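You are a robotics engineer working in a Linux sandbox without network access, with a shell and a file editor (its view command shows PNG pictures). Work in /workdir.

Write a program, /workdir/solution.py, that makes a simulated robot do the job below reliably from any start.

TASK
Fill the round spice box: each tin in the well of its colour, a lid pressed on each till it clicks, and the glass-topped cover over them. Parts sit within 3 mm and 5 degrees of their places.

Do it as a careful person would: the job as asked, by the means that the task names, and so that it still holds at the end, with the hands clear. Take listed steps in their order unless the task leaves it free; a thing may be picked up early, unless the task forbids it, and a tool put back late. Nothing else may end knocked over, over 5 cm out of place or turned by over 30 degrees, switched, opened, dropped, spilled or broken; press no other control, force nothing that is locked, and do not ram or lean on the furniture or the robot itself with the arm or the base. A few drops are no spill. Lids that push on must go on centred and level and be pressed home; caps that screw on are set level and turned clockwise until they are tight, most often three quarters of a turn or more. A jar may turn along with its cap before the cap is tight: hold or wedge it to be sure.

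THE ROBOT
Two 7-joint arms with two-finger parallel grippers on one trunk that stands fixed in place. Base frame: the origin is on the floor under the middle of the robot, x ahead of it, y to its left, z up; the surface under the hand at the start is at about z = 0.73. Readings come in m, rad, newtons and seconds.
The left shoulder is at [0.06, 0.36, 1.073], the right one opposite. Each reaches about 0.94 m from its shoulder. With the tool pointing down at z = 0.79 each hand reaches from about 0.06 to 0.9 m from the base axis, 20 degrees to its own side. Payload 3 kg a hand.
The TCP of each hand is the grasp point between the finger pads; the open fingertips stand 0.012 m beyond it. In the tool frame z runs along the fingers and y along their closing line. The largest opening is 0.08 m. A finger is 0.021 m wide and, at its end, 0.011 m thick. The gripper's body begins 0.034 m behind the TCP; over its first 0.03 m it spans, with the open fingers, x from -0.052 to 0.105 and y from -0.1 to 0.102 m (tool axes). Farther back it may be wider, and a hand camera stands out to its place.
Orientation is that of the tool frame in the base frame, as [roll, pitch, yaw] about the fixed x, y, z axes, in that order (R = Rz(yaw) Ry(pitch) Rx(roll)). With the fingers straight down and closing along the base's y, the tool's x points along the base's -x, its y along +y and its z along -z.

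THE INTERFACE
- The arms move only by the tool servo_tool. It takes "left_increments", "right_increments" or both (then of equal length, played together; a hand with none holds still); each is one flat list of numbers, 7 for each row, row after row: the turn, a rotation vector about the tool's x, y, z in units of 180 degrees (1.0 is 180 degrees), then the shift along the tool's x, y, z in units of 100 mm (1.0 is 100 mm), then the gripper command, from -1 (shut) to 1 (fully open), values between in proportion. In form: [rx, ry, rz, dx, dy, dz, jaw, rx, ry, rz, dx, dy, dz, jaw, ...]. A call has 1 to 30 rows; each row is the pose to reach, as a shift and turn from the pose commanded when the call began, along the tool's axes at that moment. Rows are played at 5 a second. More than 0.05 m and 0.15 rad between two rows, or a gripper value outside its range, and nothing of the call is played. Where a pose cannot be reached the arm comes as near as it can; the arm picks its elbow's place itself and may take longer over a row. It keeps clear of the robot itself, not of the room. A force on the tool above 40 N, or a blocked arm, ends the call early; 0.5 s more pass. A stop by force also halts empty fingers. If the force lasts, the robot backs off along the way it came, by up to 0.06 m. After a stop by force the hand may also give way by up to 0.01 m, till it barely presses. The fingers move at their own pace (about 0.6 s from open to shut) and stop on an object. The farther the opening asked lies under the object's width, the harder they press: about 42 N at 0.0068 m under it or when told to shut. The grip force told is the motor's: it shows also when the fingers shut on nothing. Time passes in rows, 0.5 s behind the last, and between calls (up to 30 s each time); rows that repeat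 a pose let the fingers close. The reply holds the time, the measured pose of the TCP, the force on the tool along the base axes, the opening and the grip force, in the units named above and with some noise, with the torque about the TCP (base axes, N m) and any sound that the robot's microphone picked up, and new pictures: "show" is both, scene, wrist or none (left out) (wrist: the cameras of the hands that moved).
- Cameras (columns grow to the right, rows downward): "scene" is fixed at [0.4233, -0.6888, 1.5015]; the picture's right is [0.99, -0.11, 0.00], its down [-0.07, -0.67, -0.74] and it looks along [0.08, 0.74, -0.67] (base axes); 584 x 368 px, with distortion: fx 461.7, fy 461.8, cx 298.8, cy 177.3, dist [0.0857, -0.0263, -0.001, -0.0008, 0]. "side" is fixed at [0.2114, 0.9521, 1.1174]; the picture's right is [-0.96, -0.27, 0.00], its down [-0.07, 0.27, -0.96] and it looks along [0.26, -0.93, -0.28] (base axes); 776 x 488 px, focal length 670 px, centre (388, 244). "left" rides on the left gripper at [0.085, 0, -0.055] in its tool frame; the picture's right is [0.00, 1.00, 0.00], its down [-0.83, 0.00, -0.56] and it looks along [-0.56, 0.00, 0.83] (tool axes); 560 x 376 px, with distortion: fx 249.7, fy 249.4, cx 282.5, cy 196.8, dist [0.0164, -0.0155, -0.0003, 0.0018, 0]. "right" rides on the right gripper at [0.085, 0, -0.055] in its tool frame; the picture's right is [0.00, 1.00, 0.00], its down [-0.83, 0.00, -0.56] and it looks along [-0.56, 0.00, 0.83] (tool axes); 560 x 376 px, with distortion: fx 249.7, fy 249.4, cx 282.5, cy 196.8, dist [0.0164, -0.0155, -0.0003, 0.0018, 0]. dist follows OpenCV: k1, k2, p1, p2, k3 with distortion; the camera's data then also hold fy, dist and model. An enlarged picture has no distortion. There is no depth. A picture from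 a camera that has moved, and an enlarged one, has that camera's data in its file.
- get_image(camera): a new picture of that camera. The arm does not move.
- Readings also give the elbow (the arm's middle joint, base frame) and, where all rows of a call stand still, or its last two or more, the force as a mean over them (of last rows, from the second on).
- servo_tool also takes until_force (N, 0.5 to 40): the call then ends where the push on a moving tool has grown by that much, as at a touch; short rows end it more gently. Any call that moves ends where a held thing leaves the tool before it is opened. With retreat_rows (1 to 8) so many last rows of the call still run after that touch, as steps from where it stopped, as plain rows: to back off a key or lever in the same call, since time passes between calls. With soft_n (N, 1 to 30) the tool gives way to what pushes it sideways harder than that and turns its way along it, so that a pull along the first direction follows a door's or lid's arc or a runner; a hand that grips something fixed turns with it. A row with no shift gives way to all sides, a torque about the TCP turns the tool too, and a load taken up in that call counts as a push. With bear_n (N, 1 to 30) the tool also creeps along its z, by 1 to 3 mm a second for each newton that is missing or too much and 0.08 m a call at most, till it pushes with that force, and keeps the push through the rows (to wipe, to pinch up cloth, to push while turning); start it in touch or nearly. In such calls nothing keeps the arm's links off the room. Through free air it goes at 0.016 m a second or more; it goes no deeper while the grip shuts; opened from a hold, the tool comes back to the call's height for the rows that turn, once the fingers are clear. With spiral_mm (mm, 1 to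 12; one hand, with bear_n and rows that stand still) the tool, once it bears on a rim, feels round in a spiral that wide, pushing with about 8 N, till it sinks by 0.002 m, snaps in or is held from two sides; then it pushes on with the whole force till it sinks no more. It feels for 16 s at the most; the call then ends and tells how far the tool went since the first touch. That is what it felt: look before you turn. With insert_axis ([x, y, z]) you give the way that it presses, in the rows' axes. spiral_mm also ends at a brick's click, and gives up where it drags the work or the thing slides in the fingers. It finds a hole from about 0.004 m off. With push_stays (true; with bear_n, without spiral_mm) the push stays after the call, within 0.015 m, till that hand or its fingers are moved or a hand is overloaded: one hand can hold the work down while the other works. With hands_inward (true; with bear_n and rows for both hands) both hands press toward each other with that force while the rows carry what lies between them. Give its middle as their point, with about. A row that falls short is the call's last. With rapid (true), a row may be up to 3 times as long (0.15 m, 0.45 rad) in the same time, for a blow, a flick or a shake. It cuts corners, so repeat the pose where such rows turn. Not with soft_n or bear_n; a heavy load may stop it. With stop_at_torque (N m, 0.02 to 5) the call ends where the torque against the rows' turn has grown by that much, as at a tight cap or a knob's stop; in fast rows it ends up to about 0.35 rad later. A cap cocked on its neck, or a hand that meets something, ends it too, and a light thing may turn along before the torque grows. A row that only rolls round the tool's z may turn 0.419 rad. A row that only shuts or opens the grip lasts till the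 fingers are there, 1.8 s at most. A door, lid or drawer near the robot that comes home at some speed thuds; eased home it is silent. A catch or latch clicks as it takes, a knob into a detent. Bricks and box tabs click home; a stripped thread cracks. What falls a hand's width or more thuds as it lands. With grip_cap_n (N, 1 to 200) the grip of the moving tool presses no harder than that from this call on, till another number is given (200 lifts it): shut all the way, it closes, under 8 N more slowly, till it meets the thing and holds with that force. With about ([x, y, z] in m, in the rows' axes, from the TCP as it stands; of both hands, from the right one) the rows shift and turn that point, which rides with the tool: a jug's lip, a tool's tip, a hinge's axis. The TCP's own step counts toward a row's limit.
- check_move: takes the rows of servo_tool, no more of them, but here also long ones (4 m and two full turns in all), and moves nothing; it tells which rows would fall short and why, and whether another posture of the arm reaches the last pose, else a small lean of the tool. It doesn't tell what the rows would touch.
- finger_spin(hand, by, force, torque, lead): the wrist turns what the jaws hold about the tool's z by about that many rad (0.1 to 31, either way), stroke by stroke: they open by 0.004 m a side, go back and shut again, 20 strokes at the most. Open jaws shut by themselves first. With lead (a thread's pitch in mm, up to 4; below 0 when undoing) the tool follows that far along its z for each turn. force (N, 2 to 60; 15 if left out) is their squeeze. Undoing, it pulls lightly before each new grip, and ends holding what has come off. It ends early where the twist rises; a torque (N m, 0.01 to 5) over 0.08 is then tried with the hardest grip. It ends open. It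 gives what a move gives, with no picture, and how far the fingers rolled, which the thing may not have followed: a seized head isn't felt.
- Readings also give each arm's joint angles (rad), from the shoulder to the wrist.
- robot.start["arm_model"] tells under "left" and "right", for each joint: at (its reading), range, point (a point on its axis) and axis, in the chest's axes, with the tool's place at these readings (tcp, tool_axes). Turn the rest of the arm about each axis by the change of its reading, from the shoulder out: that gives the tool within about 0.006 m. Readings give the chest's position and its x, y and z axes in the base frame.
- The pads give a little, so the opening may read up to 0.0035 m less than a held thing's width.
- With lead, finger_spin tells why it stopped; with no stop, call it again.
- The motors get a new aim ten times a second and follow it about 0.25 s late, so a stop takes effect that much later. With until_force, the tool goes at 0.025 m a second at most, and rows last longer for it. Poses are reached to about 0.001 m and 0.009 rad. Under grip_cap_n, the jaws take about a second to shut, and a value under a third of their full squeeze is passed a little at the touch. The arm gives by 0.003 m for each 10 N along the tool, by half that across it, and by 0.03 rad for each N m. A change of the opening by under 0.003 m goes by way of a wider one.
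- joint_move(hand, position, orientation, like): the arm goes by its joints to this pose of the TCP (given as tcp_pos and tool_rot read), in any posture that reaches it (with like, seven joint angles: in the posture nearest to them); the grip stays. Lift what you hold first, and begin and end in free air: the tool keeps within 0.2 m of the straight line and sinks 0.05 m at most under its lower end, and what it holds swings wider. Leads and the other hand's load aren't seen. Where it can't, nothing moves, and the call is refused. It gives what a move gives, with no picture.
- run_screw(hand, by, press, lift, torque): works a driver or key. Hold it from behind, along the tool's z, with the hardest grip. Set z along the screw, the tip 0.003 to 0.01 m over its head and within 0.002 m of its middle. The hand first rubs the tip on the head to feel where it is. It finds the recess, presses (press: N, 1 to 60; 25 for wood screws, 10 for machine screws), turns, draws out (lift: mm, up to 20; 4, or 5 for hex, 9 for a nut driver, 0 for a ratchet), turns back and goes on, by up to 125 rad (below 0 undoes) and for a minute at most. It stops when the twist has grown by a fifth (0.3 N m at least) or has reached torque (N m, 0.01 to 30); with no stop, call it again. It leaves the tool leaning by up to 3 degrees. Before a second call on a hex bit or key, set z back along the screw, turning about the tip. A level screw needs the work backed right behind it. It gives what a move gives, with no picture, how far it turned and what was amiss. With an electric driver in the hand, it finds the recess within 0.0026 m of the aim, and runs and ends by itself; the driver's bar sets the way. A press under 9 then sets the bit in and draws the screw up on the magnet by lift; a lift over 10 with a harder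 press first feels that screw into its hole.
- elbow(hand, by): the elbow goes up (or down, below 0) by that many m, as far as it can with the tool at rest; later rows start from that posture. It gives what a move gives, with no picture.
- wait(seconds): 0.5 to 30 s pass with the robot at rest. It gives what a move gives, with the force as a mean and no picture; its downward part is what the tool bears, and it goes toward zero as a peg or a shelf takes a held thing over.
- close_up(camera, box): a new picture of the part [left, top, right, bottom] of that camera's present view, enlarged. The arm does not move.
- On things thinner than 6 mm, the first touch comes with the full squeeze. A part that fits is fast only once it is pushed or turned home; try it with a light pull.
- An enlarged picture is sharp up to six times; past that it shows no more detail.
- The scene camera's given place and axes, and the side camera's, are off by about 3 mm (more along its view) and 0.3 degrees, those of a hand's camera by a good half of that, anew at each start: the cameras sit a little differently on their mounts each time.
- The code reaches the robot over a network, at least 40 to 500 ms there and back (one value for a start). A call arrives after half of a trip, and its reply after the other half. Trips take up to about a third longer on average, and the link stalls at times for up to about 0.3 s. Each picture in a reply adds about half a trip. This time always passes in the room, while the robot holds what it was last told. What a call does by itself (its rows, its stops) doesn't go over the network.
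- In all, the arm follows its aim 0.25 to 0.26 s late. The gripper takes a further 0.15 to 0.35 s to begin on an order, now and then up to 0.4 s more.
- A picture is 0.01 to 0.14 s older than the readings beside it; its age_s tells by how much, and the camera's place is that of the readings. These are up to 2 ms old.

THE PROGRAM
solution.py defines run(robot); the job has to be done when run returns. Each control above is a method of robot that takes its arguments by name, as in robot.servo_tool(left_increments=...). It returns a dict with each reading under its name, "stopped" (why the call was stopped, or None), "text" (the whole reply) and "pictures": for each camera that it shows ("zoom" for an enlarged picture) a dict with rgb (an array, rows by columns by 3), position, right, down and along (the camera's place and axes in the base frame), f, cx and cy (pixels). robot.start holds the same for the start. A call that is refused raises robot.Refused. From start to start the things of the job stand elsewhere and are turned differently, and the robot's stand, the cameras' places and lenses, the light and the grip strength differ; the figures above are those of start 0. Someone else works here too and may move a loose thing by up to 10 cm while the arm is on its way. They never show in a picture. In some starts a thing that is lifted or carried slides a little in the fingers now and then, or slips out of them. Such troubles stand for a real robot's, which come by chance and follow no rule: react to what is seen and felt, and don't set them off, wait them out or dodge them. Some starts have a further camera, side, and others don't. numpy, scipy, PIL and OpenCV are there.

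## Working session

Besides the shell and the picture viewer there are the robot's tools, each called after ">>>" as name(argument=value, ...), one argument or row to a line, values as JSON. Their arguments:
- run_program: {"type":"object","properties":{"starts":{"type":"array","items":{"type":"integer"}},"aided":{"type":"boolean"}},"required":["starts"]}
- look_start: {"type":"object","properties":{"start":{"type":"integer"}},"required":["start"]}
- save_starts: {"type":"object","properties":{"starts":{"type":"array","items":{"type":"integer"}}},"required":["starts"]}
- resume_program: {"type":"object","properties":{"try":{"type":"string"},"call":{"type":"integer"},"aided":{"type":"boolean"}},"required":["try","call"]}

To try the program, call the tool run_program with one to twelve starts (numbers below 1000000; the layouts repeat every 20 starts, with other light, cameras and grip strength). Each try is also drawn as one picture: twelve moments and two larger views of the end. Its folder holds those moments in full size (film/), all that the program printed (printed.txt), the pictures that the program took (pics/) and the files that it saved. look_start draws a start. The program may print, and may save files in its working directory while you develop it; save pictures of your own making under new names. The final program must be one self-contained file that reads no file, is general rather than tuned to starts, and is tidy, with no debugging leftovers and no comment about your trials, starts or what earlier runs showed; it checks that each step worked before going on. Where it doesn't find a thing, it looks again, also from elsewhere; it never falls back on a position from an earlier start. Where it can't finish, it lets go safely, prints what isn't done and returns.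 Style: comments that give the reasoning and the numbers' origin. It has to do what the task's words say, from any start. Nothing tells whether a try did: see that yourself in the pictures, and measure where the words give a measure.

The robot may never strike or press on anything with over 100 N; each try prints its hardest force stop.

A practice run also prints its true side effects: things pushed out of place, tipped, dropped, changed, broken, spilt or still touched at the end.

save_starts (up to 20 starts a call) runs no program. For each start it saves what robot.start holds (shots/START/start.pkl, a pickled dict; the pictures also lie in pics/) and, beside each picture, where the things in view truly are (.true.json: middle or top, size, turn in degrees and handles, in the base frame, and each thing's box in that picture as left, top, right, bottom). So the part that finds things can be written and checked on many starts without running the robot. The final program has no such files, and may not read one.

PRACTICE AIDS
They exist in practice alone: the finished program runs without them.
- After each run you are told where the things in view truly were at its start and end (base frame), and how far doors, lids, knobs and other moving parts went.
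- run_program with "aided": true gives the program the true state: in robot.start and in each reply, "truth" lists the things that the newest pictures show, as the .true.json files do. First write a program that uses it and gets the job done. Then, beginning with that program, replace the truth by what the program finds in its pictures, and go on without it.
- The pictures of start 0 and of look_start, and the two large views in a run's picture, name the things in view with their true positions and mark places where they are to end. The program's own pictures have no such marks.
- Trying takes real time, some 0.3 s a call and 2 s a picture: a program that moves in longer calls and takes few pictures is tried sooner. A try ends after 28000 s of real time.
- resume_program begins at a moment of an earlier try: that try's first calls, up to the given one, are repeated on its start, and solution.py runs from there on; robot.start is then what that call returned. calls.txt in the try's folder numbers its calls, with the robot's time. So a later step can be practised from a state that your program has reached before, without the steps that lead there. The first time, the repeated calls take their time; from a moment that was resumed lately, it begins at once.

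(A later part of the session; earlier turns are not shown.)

```bash
cd /workdir && sed -n 1,420p solution.py
```

```text
"""Fill the round spice box: tins into their wells, a lid on each, the cover on top.

The hand cameras do all the seeing. A survey from above maps the parts and the
instruction card; the painted rings of the block then serve to calibrate both
cameras. Each part is measured again just before it is gripped, and once more in
the fingers, together with its place, just before it is set down. Whenever a look
or a touch disagrees with the map, the table is surveyed anew.

Lengths are in metres, angles in radians, and "height" is above the table top.
"""
import contextlib
import copy
import itertools
from dataclasses import dataclass

import cv2
import numpy as np
from scipy import ndimage
from scipy.optimize import least_squares, linear_sum_assignment
from scipy.spatial.transform import Rotation

# Sizes of the parts, measured in calibrated hand-camera pictures and by touch.
TABLE_Z = 0.73            # as given; the calibration refines it
BLOCK_R, BLOCK_H = 0.106, 0.030
STEP_H = 0.022            # the shoulder of the block on which the cover rests
WELL_PITCH, WELL_FLOOR = 0.0683, 0.012
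RING_R = 0.0275           # outer edge of the painted ring round a well
TIN_R, TIN_H = 0.023, 0.044
RIM_R = 0.0216            # middle of the tin's 1 mm wide steel rim
LID_R, LID_H = 0.0255, 0.012
WINDOW_R, LID_TOP_R = 0.017, 0.0248     # edges of the lid's flat steel ring
TIN_SEATED_H = WELL_FLOOR + TIN_H
LID_SEATED_H = 0.060
COVER_R, COVER_H, GLASS_R = 0.106, 0.046, 0.0887
KNOB_R, KNOB_H = 0.014, 0.076
CARD_WIDTH, CARD_H, CARD_DEPTH = 0.42, 0.265, 0.153     # it leans back by 30 degrees

# Each kind of part: its radius and height, its foot's height when it is home and
# where it first meets its seat, and the width by which the fingers take it.
RADIUS = {"tin": TIN_R, "lid": LID_R, "cover": COVER_R}
HEIGHT = {"tin": TIN_H, "lid": LID_H, "cover": COVER_H}
HOME = {"tin": WELL_FLOOR, "lid": LID_SEATED_H - LID_H, "cover": STEP_H}
MOUTH = {"tin": BLOCK_H, "lid": TIN_SEATED_H, "cover": BLOCK_H}
WIDTH = {"tin": 2 * TIN_R, "lid": 2 * LID_R, "cover": 2 * KNOB_R}

# The colours in the order of the card, as the hand cameras show them on the painted
# rings and on the tins' walls, which the table lights from below.
COLOURS = {"green": ((62, 98, 51), (36, 43, 17)),
           "blue": ((61, 75, 113), (32, 32, 38)),
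           "yellow": ((121, 96, 27), (74, 56, 10)),
           "red": ((94, 32, 24), (59, 21, 10)),
           "black": ((35, 30, 26), (28, 21, 11)),
           "purple": ((99, 67, 108), (44, 27, 33)),
           "white": ((186, 179, 160), (75, 66, 48))}

UP = np.array([0.0, 0.0, 1.0])
# The hand camera in the tool frame: its place, and its right, down, along axes.
CAMERA_AT = np.array([0.085, 0.0, -0.055])
CAMERA_AXES = np.array([[0, 1, 0], [-0.8277, 0, -0.5612], [-0.5612, 0, 0.8277]]).T


def unit_circle(n):
    angle = np.arange(n) * 2 * np.pi / n
    return np.column_stack([np.cos(angle), np.sin(angle), np.zeros(n)])


def about_z(angle):
    cos, sin = np.cos(angle), np.sin(angle)
    return np.array([[cos, -sin, 0], [sin, cos, 0], [0, 0, 1]])


def attitude(yaw, lean):
    """The tool's axes. Poses are (x, y, z, yaw, lean) throughout.

    lean tips the hand toward its camera, about the closing line. That line stays
    level, so a part gripped with some lean is level again at that lean and any yaw.
    """
    cos, sin = np.cos(lean), np.sin(lean)
    return about_z(yaw) @ np.array([[-cos, 0, sin], [0, 1, 0], [-sin, 0, -cos]])


def at_height(point, z):
    return np.array([point[0], point[1], z])


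def apart(a, b):
    """Distance as seen from above."""
    return float(np.hypot(a[0] - b[0], a[1] - b[1]))


def corners(low, high):
    return np.array(list(itertools.product(*zip(low, high))))


def sheet(low, high, spacing):
    """A grid of points between two corners."""
    axes = [np.linspace(a, b, int(np.ceil((b - a) / spacing)) + 1) for a, b in zip(low, high)]
    return np.stack(np.meshgrid(*axes), axis=-1).reshape(-1, 3)


def finger_boxes(opening):
    """Both fingers in the tool frame: a slim tip, and a thicker part above it."""
    y = opening / 2
    return [((-0.0105, side * y, z0), (0.0105, side * (y + thick), z1))
            for side in (-1, 1)
            for z0, z1, thick in ((-0.009, 0.012, 0.012), (-0.036, -0.009, 0.026))]


def cylinder(foot, radius, height, axes=np.eye(3)):
    """Points on a cylinder's wall, about 6 mm apart round it and 12 mm along it."""
    circle = radius * unit_circle(int(radius * 1000) + 1)
    levels = np.linspace(0, height, int(height / 0.012) + 2)
    return np.vstack([circle + level * UP for level in levels]) @ axes.T + foot

# ------------------------------------------------------------------ pictures

class View:
    """A hand-camera picture with its geometry.

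    mount is the correction to the camera's given pose: a shift and a rotation
    vector in the camera's own axes.
    """

    def __init__(self, picture, mount, opening):
        self.rgb = picture["rgb"].astype(np.float32)
        self.focal = np.array([picture["f"], picture.get("fy", picture["f"])])
        self.centre = np.array([picture["cx"], picture["cy"]]) - 0.5
        self.dist = picture.get("dist", np.zeros(5))
        self.given_at = np.array(picture["position"])
        self.given_axes = Rotation.from_matrix(np.column_stack(
            [picture["right"], picture["down"], picture["along"]])).as_matrix()
        self.set_mount(mount)
        self.clear = np.zeros(self.rgb.shape[:2], np.uint8)
        self.clear[3:-3, 3:-3] = 1
        self.tool_axes = self.given_axes @ CAMERA_AXES.T
        self.tool_at = self.given_at - self.tool_axes @ CAMERA_AT
        # The fingers are masked out, with 1.5 mm to spare for the mount's error.
        for low, high in finger_boxes(opening):
            box = corners(np.minimum(low, high) - 0.0015, np.maximum(low, high) + 0.0015)
            self.hide(self.tool_at + box @ self.tool_axes.T)

    def set_mount(self, mount):
        self.at = self.given_at + self.given_axes @ mount[:3]
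        self.axes = self.given_axes @ Rotation.from_rotvec(mount[3:]).as_matrix()

    def within(self, origin, axes):
        """The same view, in a frame with this origin and these axes."""
        other = copy.copy(self)
        other.at, other.axes = (self.at - origin) @ axes, axes.T @ self.axes
        return other

    def without(self, bodies):
        """The same view with these convex bodies masked."""
        other = copy.copy(self)
        other.clear = self.clear.copy()
        for body in bodies:
            other.hide(body)
        return other

    def project(self, points):
        q = (points - self.at) @ self.axes
        depth = np.maximum(q[..., 2], 1e-3)
        x, y = q[..., 0] / depth, q[..., 1] / depth
        k1, k2, p1, p2, k3 = self.dist
        r2 = np.minimum(x * x + y * y, 3.0)     # the lens model only holds in view
        gain = 1 + r2 * (k1 + r2 * (k2 + r2 * k3))
        bent = np.stack([x * gain + 2 * p1 * x * y + p2 * (r2 + 2 * x * x),
                         y * gain + p1 * (r2 + 2 * y * y) + 2 * p2 * x * y], axis=-1)
        return bent * self.focal + self.centre

    def hide(self, points):
        """Mask what lies behind the convex body with these corners."""
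        points = points[(points - self.at) @ self.axes[:, 2] > 0.005]
        if len(points) > 2:
            pixels = np.clip(self.project(points), -2e4, 2e4).astype(np.int32)
            cv2.fillConvexPoly(self.clear, cv2.convexHull(pixels), 0)

    @staticmethod
    def lookup(image, pixels, mode=cv2.INTER_LINEAR):
        grid = pixels.astype(np.float32).reshape(-1, pixels.shape[-2], 2)
        values = cv2.remap(image, grid, None, mode)
        return values.reshape(pixels.shape[:-1] + image.shape[2:])

    def colours(self, points):
        return self.lookup(self.rgb, self.project(points))

    def sees(self, points):
        return self.lookup(self.clear, self.project(points), cv2.INTER_NEAREST) > 0


class Plan:
    """A grid on the table, onto which pictures are laid flat at a chosen height.

    A level rim of known size is a circle of known size there, in every view.
    """

    def __init__(self, low, high, cell):
        self.cell = cell
        self.xy = np.stack(np.meshgrid(np.arange(low[0], high[0], cell),
                                       np.arange(low[1], high[1], cell), indexing="ij"), axis=-1)

    def flatten(self, view, z):
        """The picture's log colours on the grid, and where they are valid."""
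        pixels = view.project(np.dstack([self.xy, np.full(self.xy.shape[:2], z)]))
        valid = cv2.erode(view.lookup(view.clear, pixels, cv2.INTER_NEAREST), np.ones((5, 5)))
        # Logarithms make an edge in shadow count as much as one in the light.
        return np.log(view.lookup(view.rgb, pixels) + 12), valid.astype(np.float32)

    def round_sum(self, radius, layers, order):
        """For every cell, the mean over the circle round it of a field's radial part.

        order 0 is a plain value, 1 a vector and 2 a direction in doubled angles.
        """
        n = int(radius / self.cell) + 2
        i, j = np.mgrid[-n:n + 1, -n:n + 1]
        ring = np.maximum(0, 1 - abs(np.hypot(i, j) - radius / self.cell))
        angle = order * np.arctan2(j, i)
        return sum(cv2.filter2D(layer, -1, np.float32(ring * wave / ring.sum()),
                                borderType=cv2.BORDER_CONSTANT)
                   for layer, wave in zip(layers, (np.cos(angle), np.sin(angle))))

    def rim_score(self, view, z, rims):
        """How well the rims fit round each cell (1 at best), and the share in view."""
        image, valid = self.flatten(view, z)
        image = cv2.GaussianBlur(image, (0, 0), 0.7)
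        di, dj = np.gradient(image, axis=(0, 1))
        score = share = 0
        for radius, kind in rims:
            # Each field is scaled to length one where it is well above the grain
            # (2 to 3 % a cell), so that one bright glint can't pass for a rim.
            if kind == "edge":
                a, b = (di * di - dj * dj).sum(2), 2 * (di * dj).sum(2)
                length, order = (di * di + dj * dj).sum(2) + 0.05 ** 2, 2
            elif kind == "line":
                dii, dij = np.gradient(di[..., 2])
                djj = np.gradient(dj[..., 2], axis=1)
                a, b = (djj - dii) * (dii + djj < 0), -2 * dij * (dii + djj < 0)
                length, order = np.sqrt(a * a + b * b + 0.02 ** 2), 2
            else:
                a, b = di @ STEPS[kind], dj @ STEPS[kind]
                length, order = np.sqrt(a * a + b * b + 0.03 ** 2), 1
            score += self.round_sum(radius, [a * valid / length, b * valid / length], order)
            share += self.round_sum(radius, [valid], 0)
        return score / len(rims), share / len(rims)

    def joint_score(self, views, z, rims):
        """The mean score over the views; only a rim at this height fits in all of them."""
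        score = share = 0
        for view in views:
            s, n = self.rim_score(view, z, rims)
            score, share = score + s, share + n
        return score / np.maximum(share, min(1.5, 0.8 * len(views)))

    def peaks(self, score, least, window=0.03):
        """Scores above least that are the best in a window round them, with their places; best first."""
        top = (score == ndimage.maximum_filter(score, round(window / self.cell))) & (score > least)
        order = np.argsort(-score[top])
        return list(zip(score[top][order], self.xy[top][order]))

    def value(self, score, points):
        index = np.moveaxis((points[..., :2] - self.xy[0, 0]) / self.cell, -1, 0)
        return ndimage.map_coordinates(score, index, order=1)


# How each part's top shows. Steel is the only bright thing in the blue channel:
# going outward, blue makes a thin "line", or it "rise"s or "fall"s. At "wood" the
# picture turns redder, and an "edge" is a step in any colour.
STEPS = {"rise": np.float32([0, 0, 1]), "fall": np.float32([0, 0, -1]), "wood": np.float32([2, -2, 0])}
RIMS = {"tin": [(RIM_R, "line")],
        "far tin": [(RIM_R, "line"), (0.0222, "edge")],     # from afar the thin line is blurred
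        "lid": [(WINDOW_R, "rise"), (LID_TOP_R, "fall")],
        "well": [(RING_R, "edge")],
        "cover": [(GLASS_R, "wood")]}
# For exact work only a sharp rim will do; a rounded one shifts with the line of sight.
SHARP_RIM = {"tin": (RIM_R, "line"), "lid": (WINDOW_R, "edge"),
             "well": (RING_R, "edge"), "cover": (GLASS_R, "wood")}


# ------------------------------------------------------------ exact measuring

def robust_fit(residuals, guess, spread, noise):
    """Least squares that shrugs off outliers; spread is how well each guess is known."""
    def cost(x):
        r = residuals(guess + x * spread) / noise
        return np.concatenate([np.sign(r) * np.sqrt(np.log1p(r * r)), x])
    return guess + least_squares(cost, np.zeros(len(guess)), max_nfev=40).x * spread


def rim_response(view, points, outward, kind, offsets, blur):
    """The strength of a rim of this kind at these offsets outward from the points."""
    image = np.log(view.colours(points[:, None] + outward[:, None] * offsets[:, None]) + 12)
    step = offsets[1] - offsets[0]
    sigma, order = blur / step, 2 if kind == "line" else 1
    slope = ndimage.gaussian_filter1d(image - image[:, :1], sigma, axis=1, order=order,
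                                      mode="nearest") * sigma ** order
    if kind == "edge":
        return np.linalg.norm(slope, axis=2)
    return -slope[..., 2] if kind == "line" else slope @ STEPS[kind]


def fit_rims(view, model, guess, spread, bands=(0.0014, 0.0008, 0.0006), noise=0.00015):
    """Fit circles to the picture's edges. model(x) gives (centre, axes, radius, kind) for each.

    Returns x, the share of the rims in view that fits, and the rims' share in view.
    """
    circle, offsets = unit_circle(72), np.arange(-30, 31) * 1e-4
    x, spread = np.array(guess, float), np.array(spread, float)

    def rim_points(x):
        return np.vstack([centre + radius * circle @ axes.T for centre, axes, radius, _ in model(x)])

    for band in bands:
        planes, found, seen = [], [], []
        for centre, axes, radius, kind in model(x):
            outward = circle @ axes.T
            points = centre + radius * outward
            response = rim_response(view, points, outward, kind, offsets, 0.0004)
            best = np.argmax(response * (abs(offsets) <= band), axis=1).clip(1, len(offsets) - 2)
            before, peak, after = (response[np.arange(len(best)), best + k] for k in (-1, 0, 1))
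            # A parabola through the peak places the edge between two samples.
            between = 0.5 * (before - after) / np.minimum(before - 2 * peak + after, -1e-9)
            edge = points + outward * (offsets[best] + between.clip(-1, 1) * 1e-4)[:, None]
            # The true rim touches the plane through the camera and the edge's tangent.
            normal = np.cross(edge - view.at, np.cross(axes[:, 2], outward))
            planes.append(normal / np.linalg.norm(normal, axis=1, keepdims=True))
            seen.append(view.sees(points))
            found.append(seen[-1] & (peak > 0.012) & (peak >= before) & (peak >= after))
        planes, found, seen = np.vstack(planes), np.concatenate(found), np.concatenate(seen)
        if found.sum() < 12:
            return x, 0.0, seen.mean()

        def misses(x):
            return ((rim_points(x) - view.at) * planes).sum(1)[found]
        x = robust_fit(misses, x, spread, noise)
    return x, (abs(misses(x)) < 1.7 * noise).sum() / seen.sum(), seen.mean()


def level_rims(kind, centre):
    return [(centre, np.eye(3), *SHARP_RIM[kind])]


def measure(view, kind, near, reach):
    """The middle of a level top of this kind within reach of near, or None."""
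    border = reach + RIMS[kind][-1][0] + 0.005
    plan = Plan(near[:2] - border, near[:2] + border, 0.001)
    score = plan.joint_score([view], near[2], RIMS[kind])
    score[np.linalg.norm(plan.xy - near[:2], axis=2) > reach] = 0
    # A label's edge or a seam may score as well as the rim, so several peaks are fitted.
    # The radius is left a little free: it takes up half a millimetre of error in height.
    radius, shows = SHARP_RIM[kind]
    tries = [fit_rims(view, lambda x: [(at_height(x, near[2]), np.eye(3), x[2], shows)],
                      [*xy, radius], [0.002, 0.002, 0.005 * radius])
             for _, xy in plan.peaks(score, 0.3, window=0.005)[:3]]
    x, fits, seen = max(tries, key=lambda fit: fit[1], default=(None, 0, 0))
    return at_height(x, near[2]) if fits > 0.8 and seen > 0.4 else None


def measure_held(view, kind, top, lean):
    """How a part sits in the fingers: its top and its levelling lean, or None.

    The view is in the tool frame. A part that has slid can only have gone along
    the pads and turned about the closing line, so these are searched.
    """
    def rims(x):
        return [(x[:3], attitude(0, x[3]).T, *SHARP_RIM[kind])]

    def fit(guess):
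        return fit_rims(view, rims, guess, [0.001, 0.001, 0.001, 0.02])[:2]

    x, fits = fit([*top, lean])
    if fits < 0.75:
        border, guesses = RIMS[kind][-1][0] + 0.004, []
        plan = Plan((-border - 0.012, -border), (border + 0.012, border), border / 25)
        for tip, sink in itertools.product(np.arange(-0.4, 0.41, 0.08), np.arange(-0.006, 0.017, 0.002)):
            axes = attitude(0, lean + tip).T
            score = plan.joint_score([view.within(top, axes)], -sink, RIMS[kind])
            score[(abs(plan.xy) > (0.012, 1.5 * plan.cell)).any(2)] = 0
            cell = np.unravel_index(score.argmax(), score.shape)
            guesses.append((score[cell], *(top + axes @ [*plan.xy[cell], -sink]), lean + tip))
        # Some circle always fits a little better by chance; a slide must show clearly.
        found, better = max((fit(guess[1:]) for guess in sorted(guesses)[-4:]), key=lambda f: f[1])
        if better > fits + 0.12:
            x, fits = found, better
    if fits < 0.6:
        return None
    # The distance is told by the rim's size alone, which glints and bright spices
    # falsify by up to 1.5 %. A smaller change along the line of sight isn't believed.
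    sight = (top - view.at) / np.linalg.norm(top - view.at)
    along = (x[:3] - top) @ sight
    return x[:3] - (along * sight if abs(along) < 0.002 else 0), x[3]


def well_places(pose):
    """The middles of the seven wells from above, for the block's pose (x, y, yaw)."""
    ring = WELL_PITCH * unit_circle(6) @ about_z(pose[2]).T
    return np.vstack([np.zeros(2), ring[:, :2]]) + pose[:2]


def block_rims(kind, pose, z):
    return [rim for place in well_places(pose) for rim in level_rims(kind, at_height(place, z))]


def best_pattern(plan, score, yaws):
    """The score and pose (x, y, yaw) of the best fit of the pattern of wells."""
    best = (-np.inf, None)
    for yaw in yaws:
        total = sum(cv2.warpAffine(score, np.float32([[1, 0, -dj], [0, 1, -di]]), score.shape[::-1])
                    for di, dj in well_places(np.array([0, 0, yaw])) / plan.cell) / 7
        cell = np.unravel_index(total.argmax(), total.shape)
        if total[cell] > best[0]:
            best = (total[cell], np.append(plan.xy[cell], yaw))
    return best


def measure_block(view, kind, pose, z):
    """The block's pose near this one, by its painted rings or by the lids on it, or None."""
    plan = Plan(pose[:2] - 0.12, pose[:2] + 0.12, 0.001)
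    score, _ = plan.rim_score(view, z, RIMS[kind])
    # With some wells hidden, the pattern would fit the others just as well one well over.
    score[np.linalg.norm(plan.xy[:, :, None] - well_places(pose), axis=3).min(2) > 0.025] = 0
```

```bash
cd /workdir && sed -n 420,900p solution.py
```

```text
    score[np.linalg.norm(plan.xy[:, :, None] - well_places(pose), axis=3).min(2) > 0.025] = 0
    _, pose = best_pattern(plan, score, pose[2] + np.radians(np.arange(-10, 10.1, 1)))
    # The tins have 0.7 mm of play, so the lids keep less closely to the pattern.
    pose, fits, seen = fit_rims(view, lambda x: block_rims(kind, x, z), pose, [0.002, 0.002, 0.02],
                                *([(0.0018, 0.0014), 0.0006] if kind == "lid" else []))
    return pose if fits > 0.4 and seen > 0.08 else None


def ring_sightings(view, pose, z):
    """Where a view that isn't calibrated yet shows the painted rings: rays in its axes."""
    # A camera that sits up to 8 mm nearer or farther sees the block at another height.
    plan = Plan(pose[:2] - 0.115, pose[:2] + 0.115, 0.001)
    yaws = pose[2] + np.radians(np.arange(-2, 2.1, 0.5))
    _, pose, z = max(((*best_pattern(plan, plan.joint_score([view], h, RIMS["well"]), yaws), h)
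                      for h in z + np.arange(-0.009, 0.01, 0.003)), key=lambda fit: fit[0])
    (*pose, z), _, _ = fit_rims(view, lambda x: block_rims("well", x, x[3]),
                                [*pose, z], [0.002, 0.002, 0.02, 0.003])
    sightings = []
    for k, place in enumerate(well_places(np.array(pose))):
        xy, fits, seen = fit_rims(view, lambda x: level_rims("well", at_height(x, z)),
                                  place, [0.001, 0.001], bands=(0.0008, 0.0006))
        if fits > 0.4 and seen > 0.7:
            ray = (at_height(xy, z) - view.at) @ view.axes
            sightings.append((view, k, ray / np.linalg.norm(ray)))
    return sightings


def solve_mount(sightings, pose, table_z):
    """The mount correction and table height with which all sightings of the rings agree.

    Returns these, the block's pose, and the typical miss that is left.
    """
    def misses(x):
        wells = np.column_stack([well_places(x[6:9]), np.full(7, x[9] + BLOCK_H)])
        out = []
        for view, k, ray in sightings:
            view.set_mount(x[:6])
            out.append(np.cross((wells[k] - view.at) @ view.axes, ray))
        return np.concatenate(out)
    # A hand camera is off by about 2 mm and 0.2 degrees, says the robot's data.
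    spread = np.array([0.002, 0.002, 0.004] + [0.0035] * 3 + [0.01, 0.01, 0.1, 0.002])
    x = np.concatenate([np.zeros(6), pose, [table_z]])
    for noise in (0.001, 0.0001):
        x = robust_fit(misses, x, spread, noise)
    return x[:6], x[9], x[6:9], np.median(abs(misses(x)))


def find_card(plan, views, z, nearest):
    """The score and pose (x, y, yaw) of the card's foot, which lies beyond x = nearest.

    The foot is a step from wood to white that runs for the card's width and no farther.
    """
    rise = share = 0
    for view in views:
        image, valid = plan.flatten(view, z)
        slope = np.gradient(cv2.GaussianBlur(image[..., 2], (0, 0), 1.3), axis=0)
        rise, share = rise + valid * slope / np.hypot(slope, 0.04), share + valid
    rise = np.float32(rise / np.maximum(share, 1))
    n = int((CARD_WIDTH / 2 + 0.04) / plan.cell)
    i, j = np.mgrid[-(n // 4):n // 4 + 1, -n:n + 1] * plan.cell
    best = (-np.inf, None)
    for yaw in np.radians(np.arange(-10, 10.1, 0.5)):
        across, along = i * np.cos(yaw) + j * np.sin(yaw), j * np.cos(yaw) - i * np.sin(yaw)
        line = np.maximum(0, 1 - abs(across) / plan.cell)
        kernel = np.where(abs(along) < CARD_WIDTH / 2, line, -line)
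        total = cv2.filter2D(rise, -1, np.float32(kernel / kernel.clip(0).sum()),
                             borderType=cv2.BORDER_CONSTANT)
        total[plan.xy[..., 0] < nearest] = -1
        cell = np.unravel_index(total.argmax(), total.shape)
        if total[cell] > best[0]:
            best = (total[cell], np.append(plan.xy[cell], yaw))
    return best


def table_edge(views, start, outward, beside):
    """The point, going outward from start, at which the table's wood gives way to grey.

    It is looked for on parallel lines at the distances in beside, to the left.
    """
    line = start + np.arange(0, 0.25, 0.001)[:, None] * outward
    points = line[:, None] + beside[:, None] * np.cross(UP, outward)
    warmth = np.ma.hstack([np.ma.array(np.log(view.colours(points) + 5) @ (1, 0, -1), mask=~view.sees(points))
                           for view in views])
    warmth = np.ma.median(warmth, axis=1)
    # What no picture shows counts as lying beyond the edge.
    return line[np.argmax((warmth < (warmth[:20].mean() + warmth.min()) / 2).filled(True))]


# ------------------------------------------------------------------- colours

def shade(rgb):
    """Two colour ratios and the brightness, which counts less as shadows change it."""
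    red, green, blue = np.log(np.asarray(rgb, float) + 5)
    return np.array([red - green, blue - green, 0.6 * green])


def ring_shade(views, middle):
    points = middle + (RING_R - 0.0015) * unit_circle(48)
    samples = np.vstack([view.colours(points)[view.sees(points)] for view in views])
    return shade(np.median(samples, axis=0)) if len(samples) >= 12 else None


def wall_shade(views, foot):
    """The shade of a tin's wall below its label; views count by the pixels it fills."""
    shades, weights = [], []
    for view in views:
        ray = view.at - foot
        angle = np.arctan2(ray[1], ray[0]) + np.linspace(-0.8, 0.8, 9)
        arc = foot + TIN_R * np.column_stack([np.cos(angle), np.sin(angle), 0 * angle])
        points = arc + np.linspace(0.005, 0.017, 5)[:, None, None] * UP
        seen = view.sees(points)
        rows = np.linalg.norm(np.subtract(*view.project(points[[0, -1], 4])))
        if seen.mean() > 0.3 and rows > 2.5:
            shades.append(shade(np.median(view.colours(points)[seen], axis=0)))
            weights.append((rows * seen.mean()) ** 2)
    return np.average(shades, axis=0, weights=weights) if shades else None


def shade_costs(shades, names, surface):
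    """How far each shade is from each colour. surface is 0 for rings and 1 for walls."""
    return np.array([[0 if seen is None else np.linalg.norm(seen - shade(COLOURS[name][surface]))
                      for name in names] for seen in shades]).reshape(len(shades), len(names))


def name_colours(shades, names, surface):
    """Give each shade another of these names."""
    return [names[k] for k in linear_sum_assignment(shade_costs(shades, names, surface))[1]]


# ---------------------------------------------------------------------- arms

class Trouble(Exception):
    """A look or a touch disagreed with the map."""


class OutOfReach(Trouble):
    """An arm went only as near to a pose as it could."""


def raised(pose, by):
    return pose + [0, 0, by, 0, 0]


def between(start, end, step, turn_step):
    """Evenly spaced poses after start, up to end."""
    change = end - start
    n = np.ceil(max(np.linalg.norm(change[:3]) / step, np.linalg.norm(change[3:]) / turn_step, 1))
    return [start + change * k / n for k in range(1, int(n) + 1)]


@dataclass(eq=False)
class Part:
    """A part that isn't home yet."""
    kind: str
    top: np.ndarray             # the middle of its top; of the cover's glass
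    shade: np.ndarray = None
    colour: str = None

    def foot(self):
        return self.top - HEIGHT[self.kind] * UP


@dataclass
class Load:
    """A part in the fingers."""
    part: Part
    top: np.ndarray             # the middle of its top in the tool frame
    lean: float                 # the lean at which it is level
    origin: np.ndarray          # the pose at which it was taken

    @property
    def kind(self):
        return self.part.kind

    def axes(self):
        return attitude(0, self.lean).T

    def foot(self):
        return self.top - HEIGHT[self.kind] * self.axes()[:, 2]

    def pose_over(self, foot, yaw):
        """The pose that puts the part level with its foot at this point."""
        return np.array([*(foot - attitude(yaw, self.lean) @ self.foot()), yaw, self.lean])


# The hand in the tool frame, within the span that the robot's data give and checked by
# touch. Body and wrist are slabs with round ends: half length, radius, from z, to z.
HAND_SLABS = [(0.055, 0.052, -0.11, -0.034), (0.0, 0.052, -0.28, -0.034)]
CAMERA_BOX = ((0.0, -0.022, -0.16), (0.107, 0.022, -0.045))


def clearance(points, pose, opening, load=None):
    """The least gap between the obstacles' points and the hand at this pose, with its load."""
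    def gap(beyond):
        return (np.linalg.norm(beyond.clip(0), axis=1) + beyond.max(1).clip(None, 0)).min(initial=0.05)

    def slab_gap(q, half, radius, low, high):
        x, y, z = q.T
        return gap(np.column_stack([np.hypot(x, (abs(y) - half).clip(0)) - radius,
                                    np.maximum(low - z, z - high)]))

    q = (points - pose[:3]) @ attitude(*pose[3:])
    q = q[(abs(q[:, :2]) < 0.15).all(1) & (q[:, 2] < 0.12)]
    gaps = [gap(np.maximum(np.minimum(a, b) - q, q - np.maximum(a, b)))
            for a, b in [CAMERA_BOX] + finger_boxes(opening)]
    gaps += [slab_gap(q, *slab) for slab in HAND_SLABS]
    if load:
        gaps.append(slab_gap((q - load.top) @ load.axes(), 0, RADIUS[load.kind], -HEIGHT[load.kind], 0))
    return min(gaps)


class Arm:
    """One arm: its readings, the pose it was last told to reach (its aim), and its camera."""

    def __init__(self, robot, name):
        self.robot, self.name = robot, name
        self.side = 1 if name == "left" else -1
        self.lens = robot.start["pictures"][name]
        self.mount = np.zeros(6)
        self.table_z = None     # the table's level in this arm's own readings
        self.load = None
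        self.clicked = False
        self.read(robot.start)
        self.jaw = 0.08
        self.aim_here()

    def read(self, reply):
        self.at = np.array(reply[self.name + "_tcp_pos"])
        self.axes = Rotation.from_euler("xyz", reply[self.name + "_tool_rot"]).as_matrix()
        self.width = reply[self.name + "_gripper_width"]
        self.joints = reply[self.name + "_joint angles"]

    def aim_here(self):
        self.told_at, self.told_axes = self.at, self.axes
        self.aim = np.array([*self.at, np.arctan2(-self.axes[0, 1], self.axes[1, 1]),
                             -np.arcsin(self.axes[2, 0])])

    def aim_at(self, pose):
        self.aim, self.told_at, self.told_axes = pose, pose[:3], attitude(*pose[3:])

    def rows(self, poses):
        """The poses as rows of servo_tool: turns and shifts from the pose last told, along its axes."""
        numbers = []
        for pose in poses:
            spin = Rotation.from_matrix(self.told_axes.T @ attitude(*pose[3:])).as_rotvec()
            shift = (pose[:3] - self.told_at) @ self.told_axes
            numbers += [*spin / np.pi, *shift * 10, self.jaw / 0.04 - 1]
        return [float(x) for x in numbers]

    def servo(self, rows, **options):
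        """One call of servo_tool. Raises Trouble if the load is lost."""
        reply = self.robot.servo_tool(**{self.name + "_increments": rows}, **options)
        self.read(reply)
        self.clicked |= "snap" in reply["text"]
        if reply["stopped"] or "soft_n" in options:
            self.aim_here()
        if self.load and self.width < WIDTH[self.load.kind] - 0.008:
            kind, self.load = self.load.kind, None
            raise Trouble(f"the {kind} slipped out of the {self.name} hand")
        return reply

    def move(self, *stops):
        """Go through free air from stop to stop, and come to rest at the last."""
        poses, start = [], self.aim
        for stop in stops:
            # The arm follows a row late: a repeated row keeps it from cutting the corner.
            poses += between(start, stop, 0.03 if self.load else 0.04, 0.13) + [stop]
            start = stop
        poses.append(start)
        for k in range(0, len(poses), 30):
            reply = self.servo(self.rows(poses[k:k + 30]))
            if reply["stopped"]:
                raise Trouble(reply["stopped"])
            if "out of reach" in reply["text"]:
                self.aim_here()
                raise OutOfReach(f"the {self.name} arm fell short")
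            self.aim_at(poses[k:k + 30][-1])
        # Rows count from a pose that the robot doesn't report. Its tally here is drawn a
        # quarter of the way toward each reading at rest, so that it can't drift away.
        twist = Rotation.from_matrix(self.told_axes.T @ self.axes).as_rotvec()
        self.told_at = self.told_at + (self.at - self.told_at) / 4
        self.told_axes = self.told_axes @ Rotation.from_rotvec(twist / 4).as_matrix()

    def lower(self, z, force, aside=(0, 0)):
        """Go straight down to z, or till the push has grown by this force. True if it did."""
        start = self.aim + [*aside, 0, 0, 0]
        end = raised(start, z - start[2])
        reply = self.servo(self.rows(between(start, end, 0.005, 0.13) + [end]), until_force=force)
        if not reply["stopped"]:
            self.aim_at(end)
        elif "row's line" in reply["stopped"]:
            self.aim_at(raised(end, self.at[2] - z))
        return bool(reply["stopped"])

    def press(self, z, force, aside=(0, 0)):
        """Like lower, but giving way sideways, so that a chamfer can lead the load in.

        A stop acts 0.25 s late; at 6 mm a second that adds only 5 N.
        """
        start = self.aim + [*aside, 0, 0, 0]
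        rows = self.rows(between(start, raised(start, z - start[2]), 0.0012, 0.13)[:30])
        return bool(self.servo(rows, until_force=force, soft_n=1)["stopped"])

    def set_jaws(self, opening):
        self.jaw = opening
        self.servo([0.0] * 6 + [float(opening / 0.04 - 1)])

    def wound_up(self):
        """Over many moves the upper arm creeps round its own axis, till it meets a joint's limit."""
        return abs(self.joints[2]) > 0.7

    def unwind(self, posture):
        """Take the posture nearest to these joint angles, with the tool back where it is."""
        angles = Rotation.from_matrix(attitude(*self.aim[3:])).as_euler("xyz")
        self.read(self.robot.joint_move(hand=self.name, position=self.aim[:3].tolist(),
                                        orientation=angles.tolist(), like=posture))
        self.aim_here()

    def strain(self, pose):
        """0 where the arm has room to spare, 1 or more where it is stretched out or folded up.

        By the arm's model the wrist sits 0.207 behind the TCP and 0.088 aside, and the
        elbow lets it be 0.21 to 0.72 from the shoulder.
        """
        to_wrist = pose[:3] - 0.207 * attitude(*pose[3:])[:, 2] - [0.06, 0.36 * self.side, 1.073]
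        span = np.hypot(np.hypot(*to_wrist[:2]) - 0.088, to_wrist[2])
        twist = abs(pose[3] - np.arctan2(to_wrist[1], to_wrist[0]))
        return max(0, (span - 0.68) / 0.035, (0.30 - span) / 0.06, (twist - 1.7) / 0.3)

    def can_reach(self, stops):
        return "every row is in reach" in self.robot.check_move(
            **{self.name + "_increments": self.rows(stops)})["text"]

    def look(self, points=None):
        """A picture of the hand's camera, enlarged to the part that shows these points."""
        if points is None:
            picture = self.robot.get_image(camera=self.name)["pictures"][self.name]
        else:
            right, down, along = (self.axes @ CAMERA_AXES).T
            now = dict(self.lens, position=self.at + self.axes @ CAMERA_AT,
                       right=right, down=down, along=along)
            size = np.array(self.lens["rgb"].shape[1::-1])
            pixels = View(now, self.mount, self.width).project(points).clip(0, size)
            box = [int(x) for x in (*pixels.min(0), *pixels.max(0))]
            picture = self.robot.close_up(camera=self.name, box=box)["pictures"]["zoom"]
        view = View(picture, self.mount, self.width)
        self.at, self.axes = view.tool_at, view.tool_axes
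        return view

    def look_at_load(self, also=np.empty((0, 3))):
        """Measure how the load sits in the fingers, in which it may have slid or tipped."""
        load = self.load
        view = self.look(np.vstack([also, cylinder(self.load_foot(), RADIUS[load.kind] + 0.008,
                                                   HEIGHT[load.kind])]))
        seen = measure_held(view.within(self.at, self.axes), load.kind, load.top, load.lean)
        if seen:
            load.top, load.lean = seen
        return view

    def load_foot(self):
        return self.at + self.axes @ self.load.foot()

    def load_bodies(self):
        """What the load hides from the camera; through the cover's glass it sees the block."""
        load = self.load
        if not load:
            return []
        axes = self.axes @ load.axes()
        if load.kind != "cover":
            return [cylinder(self.load_foot(), RADIUS[load.kind] + 0.001, HEIGHT[load.kind], axes)]
        top = self.at + self.axes @ load.top
        wall = [cylinder(self.load_foot(), r, COVER_H, axes).reshape(-1, int(r * 1000) + 1, 3)
                for r in (COVER_R + 0.001, GLASS_R - 0.001)]
        wall = [w[:, np.linspace(0, w.shape[1] - 1, 25).astype(int)] for w in wall]
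        wall[1] = wall[1][-1:]
        return [cylinder(top, KNOB_R + 0.002, KNOB_H - COVER_H, axes)] + [
            np.vstack([w[:, k:k + 2].reshape(-1, 3) for w in wall]) for k in range(24)]


# ------------------------------------------------------------------- the map

@dataclass(eq=False)
class Well:
    colour: str
    tin: bool = False
    lid: bool = False


class Table:
    """What stands where."""

    def __init__(self):
        self.z = TABLE_Z
        self.block = None       # x, y, yaw
        self.card = None        # x, y, yaw of the middle of its foot
        self.surroundings = []  # points on the card, the wall and the basket
        self.spots = None       # points on the table top, well within its edges
        self.wells = []
        self.parts = []
        self.covered = False

    def place(self, well, height):
        return at_height(well_places(self.block)[self.wells.index(well)], self.z + height)

    def on_card(self, points):
        return np.asarray(points) @ about_z(self.card[2]).T + at_height(self.card, self.z)

    def card_body(self, height=0.0):
        """The card with the stand behind it, from this height up."""
        outline = (CARD_DEPTH * height / CARD_H, height), (CARD_DEPTH, CARD_H), (CARD_DEPTH, height)
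        return self.on_card([(x, side * CARD_WIDTH / 2, z) for side in (-1, 1) for x, z in outline])

    def map_card(self, plan, views):
        score, card = find_card(plan, views, self.z, self.block[0] + BLOCK_R)
        if score > 0.5:
            self.card = card

    def map_surroundings(self, views):
        """The card, the wall at the table's far edge, and the basket beyond its right edge."""
        foot, beside = at_height(self.card, self.z), CARD_WIDTH / 2 + np.arange(0.03, 0.1, 0.004)
        far = table_edge(views, foot + [0.12, 0, 0], np.array([1, 0, 0]), np.append(beside, -beside))[0]
        left, right = (table_edge(views, foot + [0, side * beside[0], 0], np.array([0, side, 0]),
                                  side * np.arange(-0.15, 0.3, 0.01))[1] for side in (1, -1))
        self.spots = sheet((foot[0] - 0.3, right + 0.04, self.z), (foot[0] + 0.05, left - 0.04, self.z), 0.015)
        # The card's face and the two sides of its stand: a box, sheared to a wedge.
        wedge = sheet((0, -CARD_WIDTH / 2, 0), (CARD_DEPTH, CARD_WIDTH / 2, CARD_H), 0.01)
        wedge = wedge[(wedge[:, 0] == 0) | (abs(wedge[:, 1]) == CARD_WIDTH / 2)]
        wedge[:, 0] += (CARD_DEPTH - wedge[:, 0]) * wedge[:, 2] / CARD_H
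        self.surroundings = [self.on_card(wedge), sheet((far, -0.6, self.z), (far, 0.6, self.z + 0.6), 0.012)]
        # The basket's rim, and the cloths in it: from and to how far beyond the edge, and how high.
        for inner, outer, height in ((0.045, 0.075, 0.033), (0.075, 0.2, 0.058)):
            self.surroundings.append(sheet((far - 0.6, right - outer, self.z + height),
                                           (far, right - inner, self.z + height), 0.015))

    def cylinders(self, but=None):
        """Everything round, as (foot, radius, height)."""
        things = [(at_height(self.block, self.z), BLOCK_R, BLOCK_H)]
        for well in self.wells:
            if well.tin and well is not but:
                radius, height = (LID_R, LID_SEATED_H) if well.lid else (TIN_R, TIN_SEATED_H)
                things.append((self.place(well, BLOCK_H), radius, height - BLOCK_H))
        covers = [at_height(self.block, self.z + STEP_H)] if self.covered else []
        for part in self.parts:
            if part is not but and part.kind == "cover":
                covers.append(part.foot())
            elif part is not but:
                things.append((part.foot(), RADIUS[part.kind], HEIGHT[part.kind]))
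        for foot in covers:
            things += [(foot, COVER_R, COVER_H), (foot + COVER_H * UP, KNOB_R, KNOB_H - COVER_H)]
        return things

    def bodies(self, z, but=None):
        """What may hide a rim at this level from a camera above."""
        return [self.card_body(z - self.z)] + [
            cylinder(at_height(foot, max(foot[2], z)), radius + 0.001, foot[2] + height - max(foot[2], z))
            for foot, radius, height in self.cylinders(but) if foot[2] + height > z + 0.002]

    def obstacles(self, but=None):
        """Points on all that the hands must not touch."""
        points = list(self.surroundings)
        for foot, radius, height in self.cylinders(but):
            points.append(cylinder(foot, radius, height))
            points += [cylinder(foot + height * UP, r, 0) for r in np.arange(radius - 0.02, 0.02, -0.02)]
        return np.unique(np.vstack(points), axis=0)

    def ring_shades(self, views):
        return [ring_shade(views, at_height(place, self.z + BLOCK_H)) for place in well_places(self.block)]

    def map_block(self, plan, views):
        """Find the block again, and see which of its wells are still filled and if it is covered."""
        # The wells show by their rings when empty, else by the tins or lids in them.
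        scores = [plan.joint_score(views, self.z + height, RIMS[kind]) for kind, height in
                  (("well", BLOCK_H), ("tin", TIN_SEATED_H), ("lid", LID_SEATED_H))]
        yaws = self.block[2] + np.radians(np.arange(-30, 30, 1))
        best, block = best_pattern(plan, np.max(scores, axis=0), yaws)
        if best < 0.5:
            return False
        self.block = block
        # The pattern repeats every 60 degrees; the rings' colours tell which turn it is.
        outer, names = self.ring_shades(views)[1:], [well.colour for well in self.wells[1:]]
        misfits = [shade_costs(outer[k:] + outer[:k], names, 0).trace() for k in range(6)]
```

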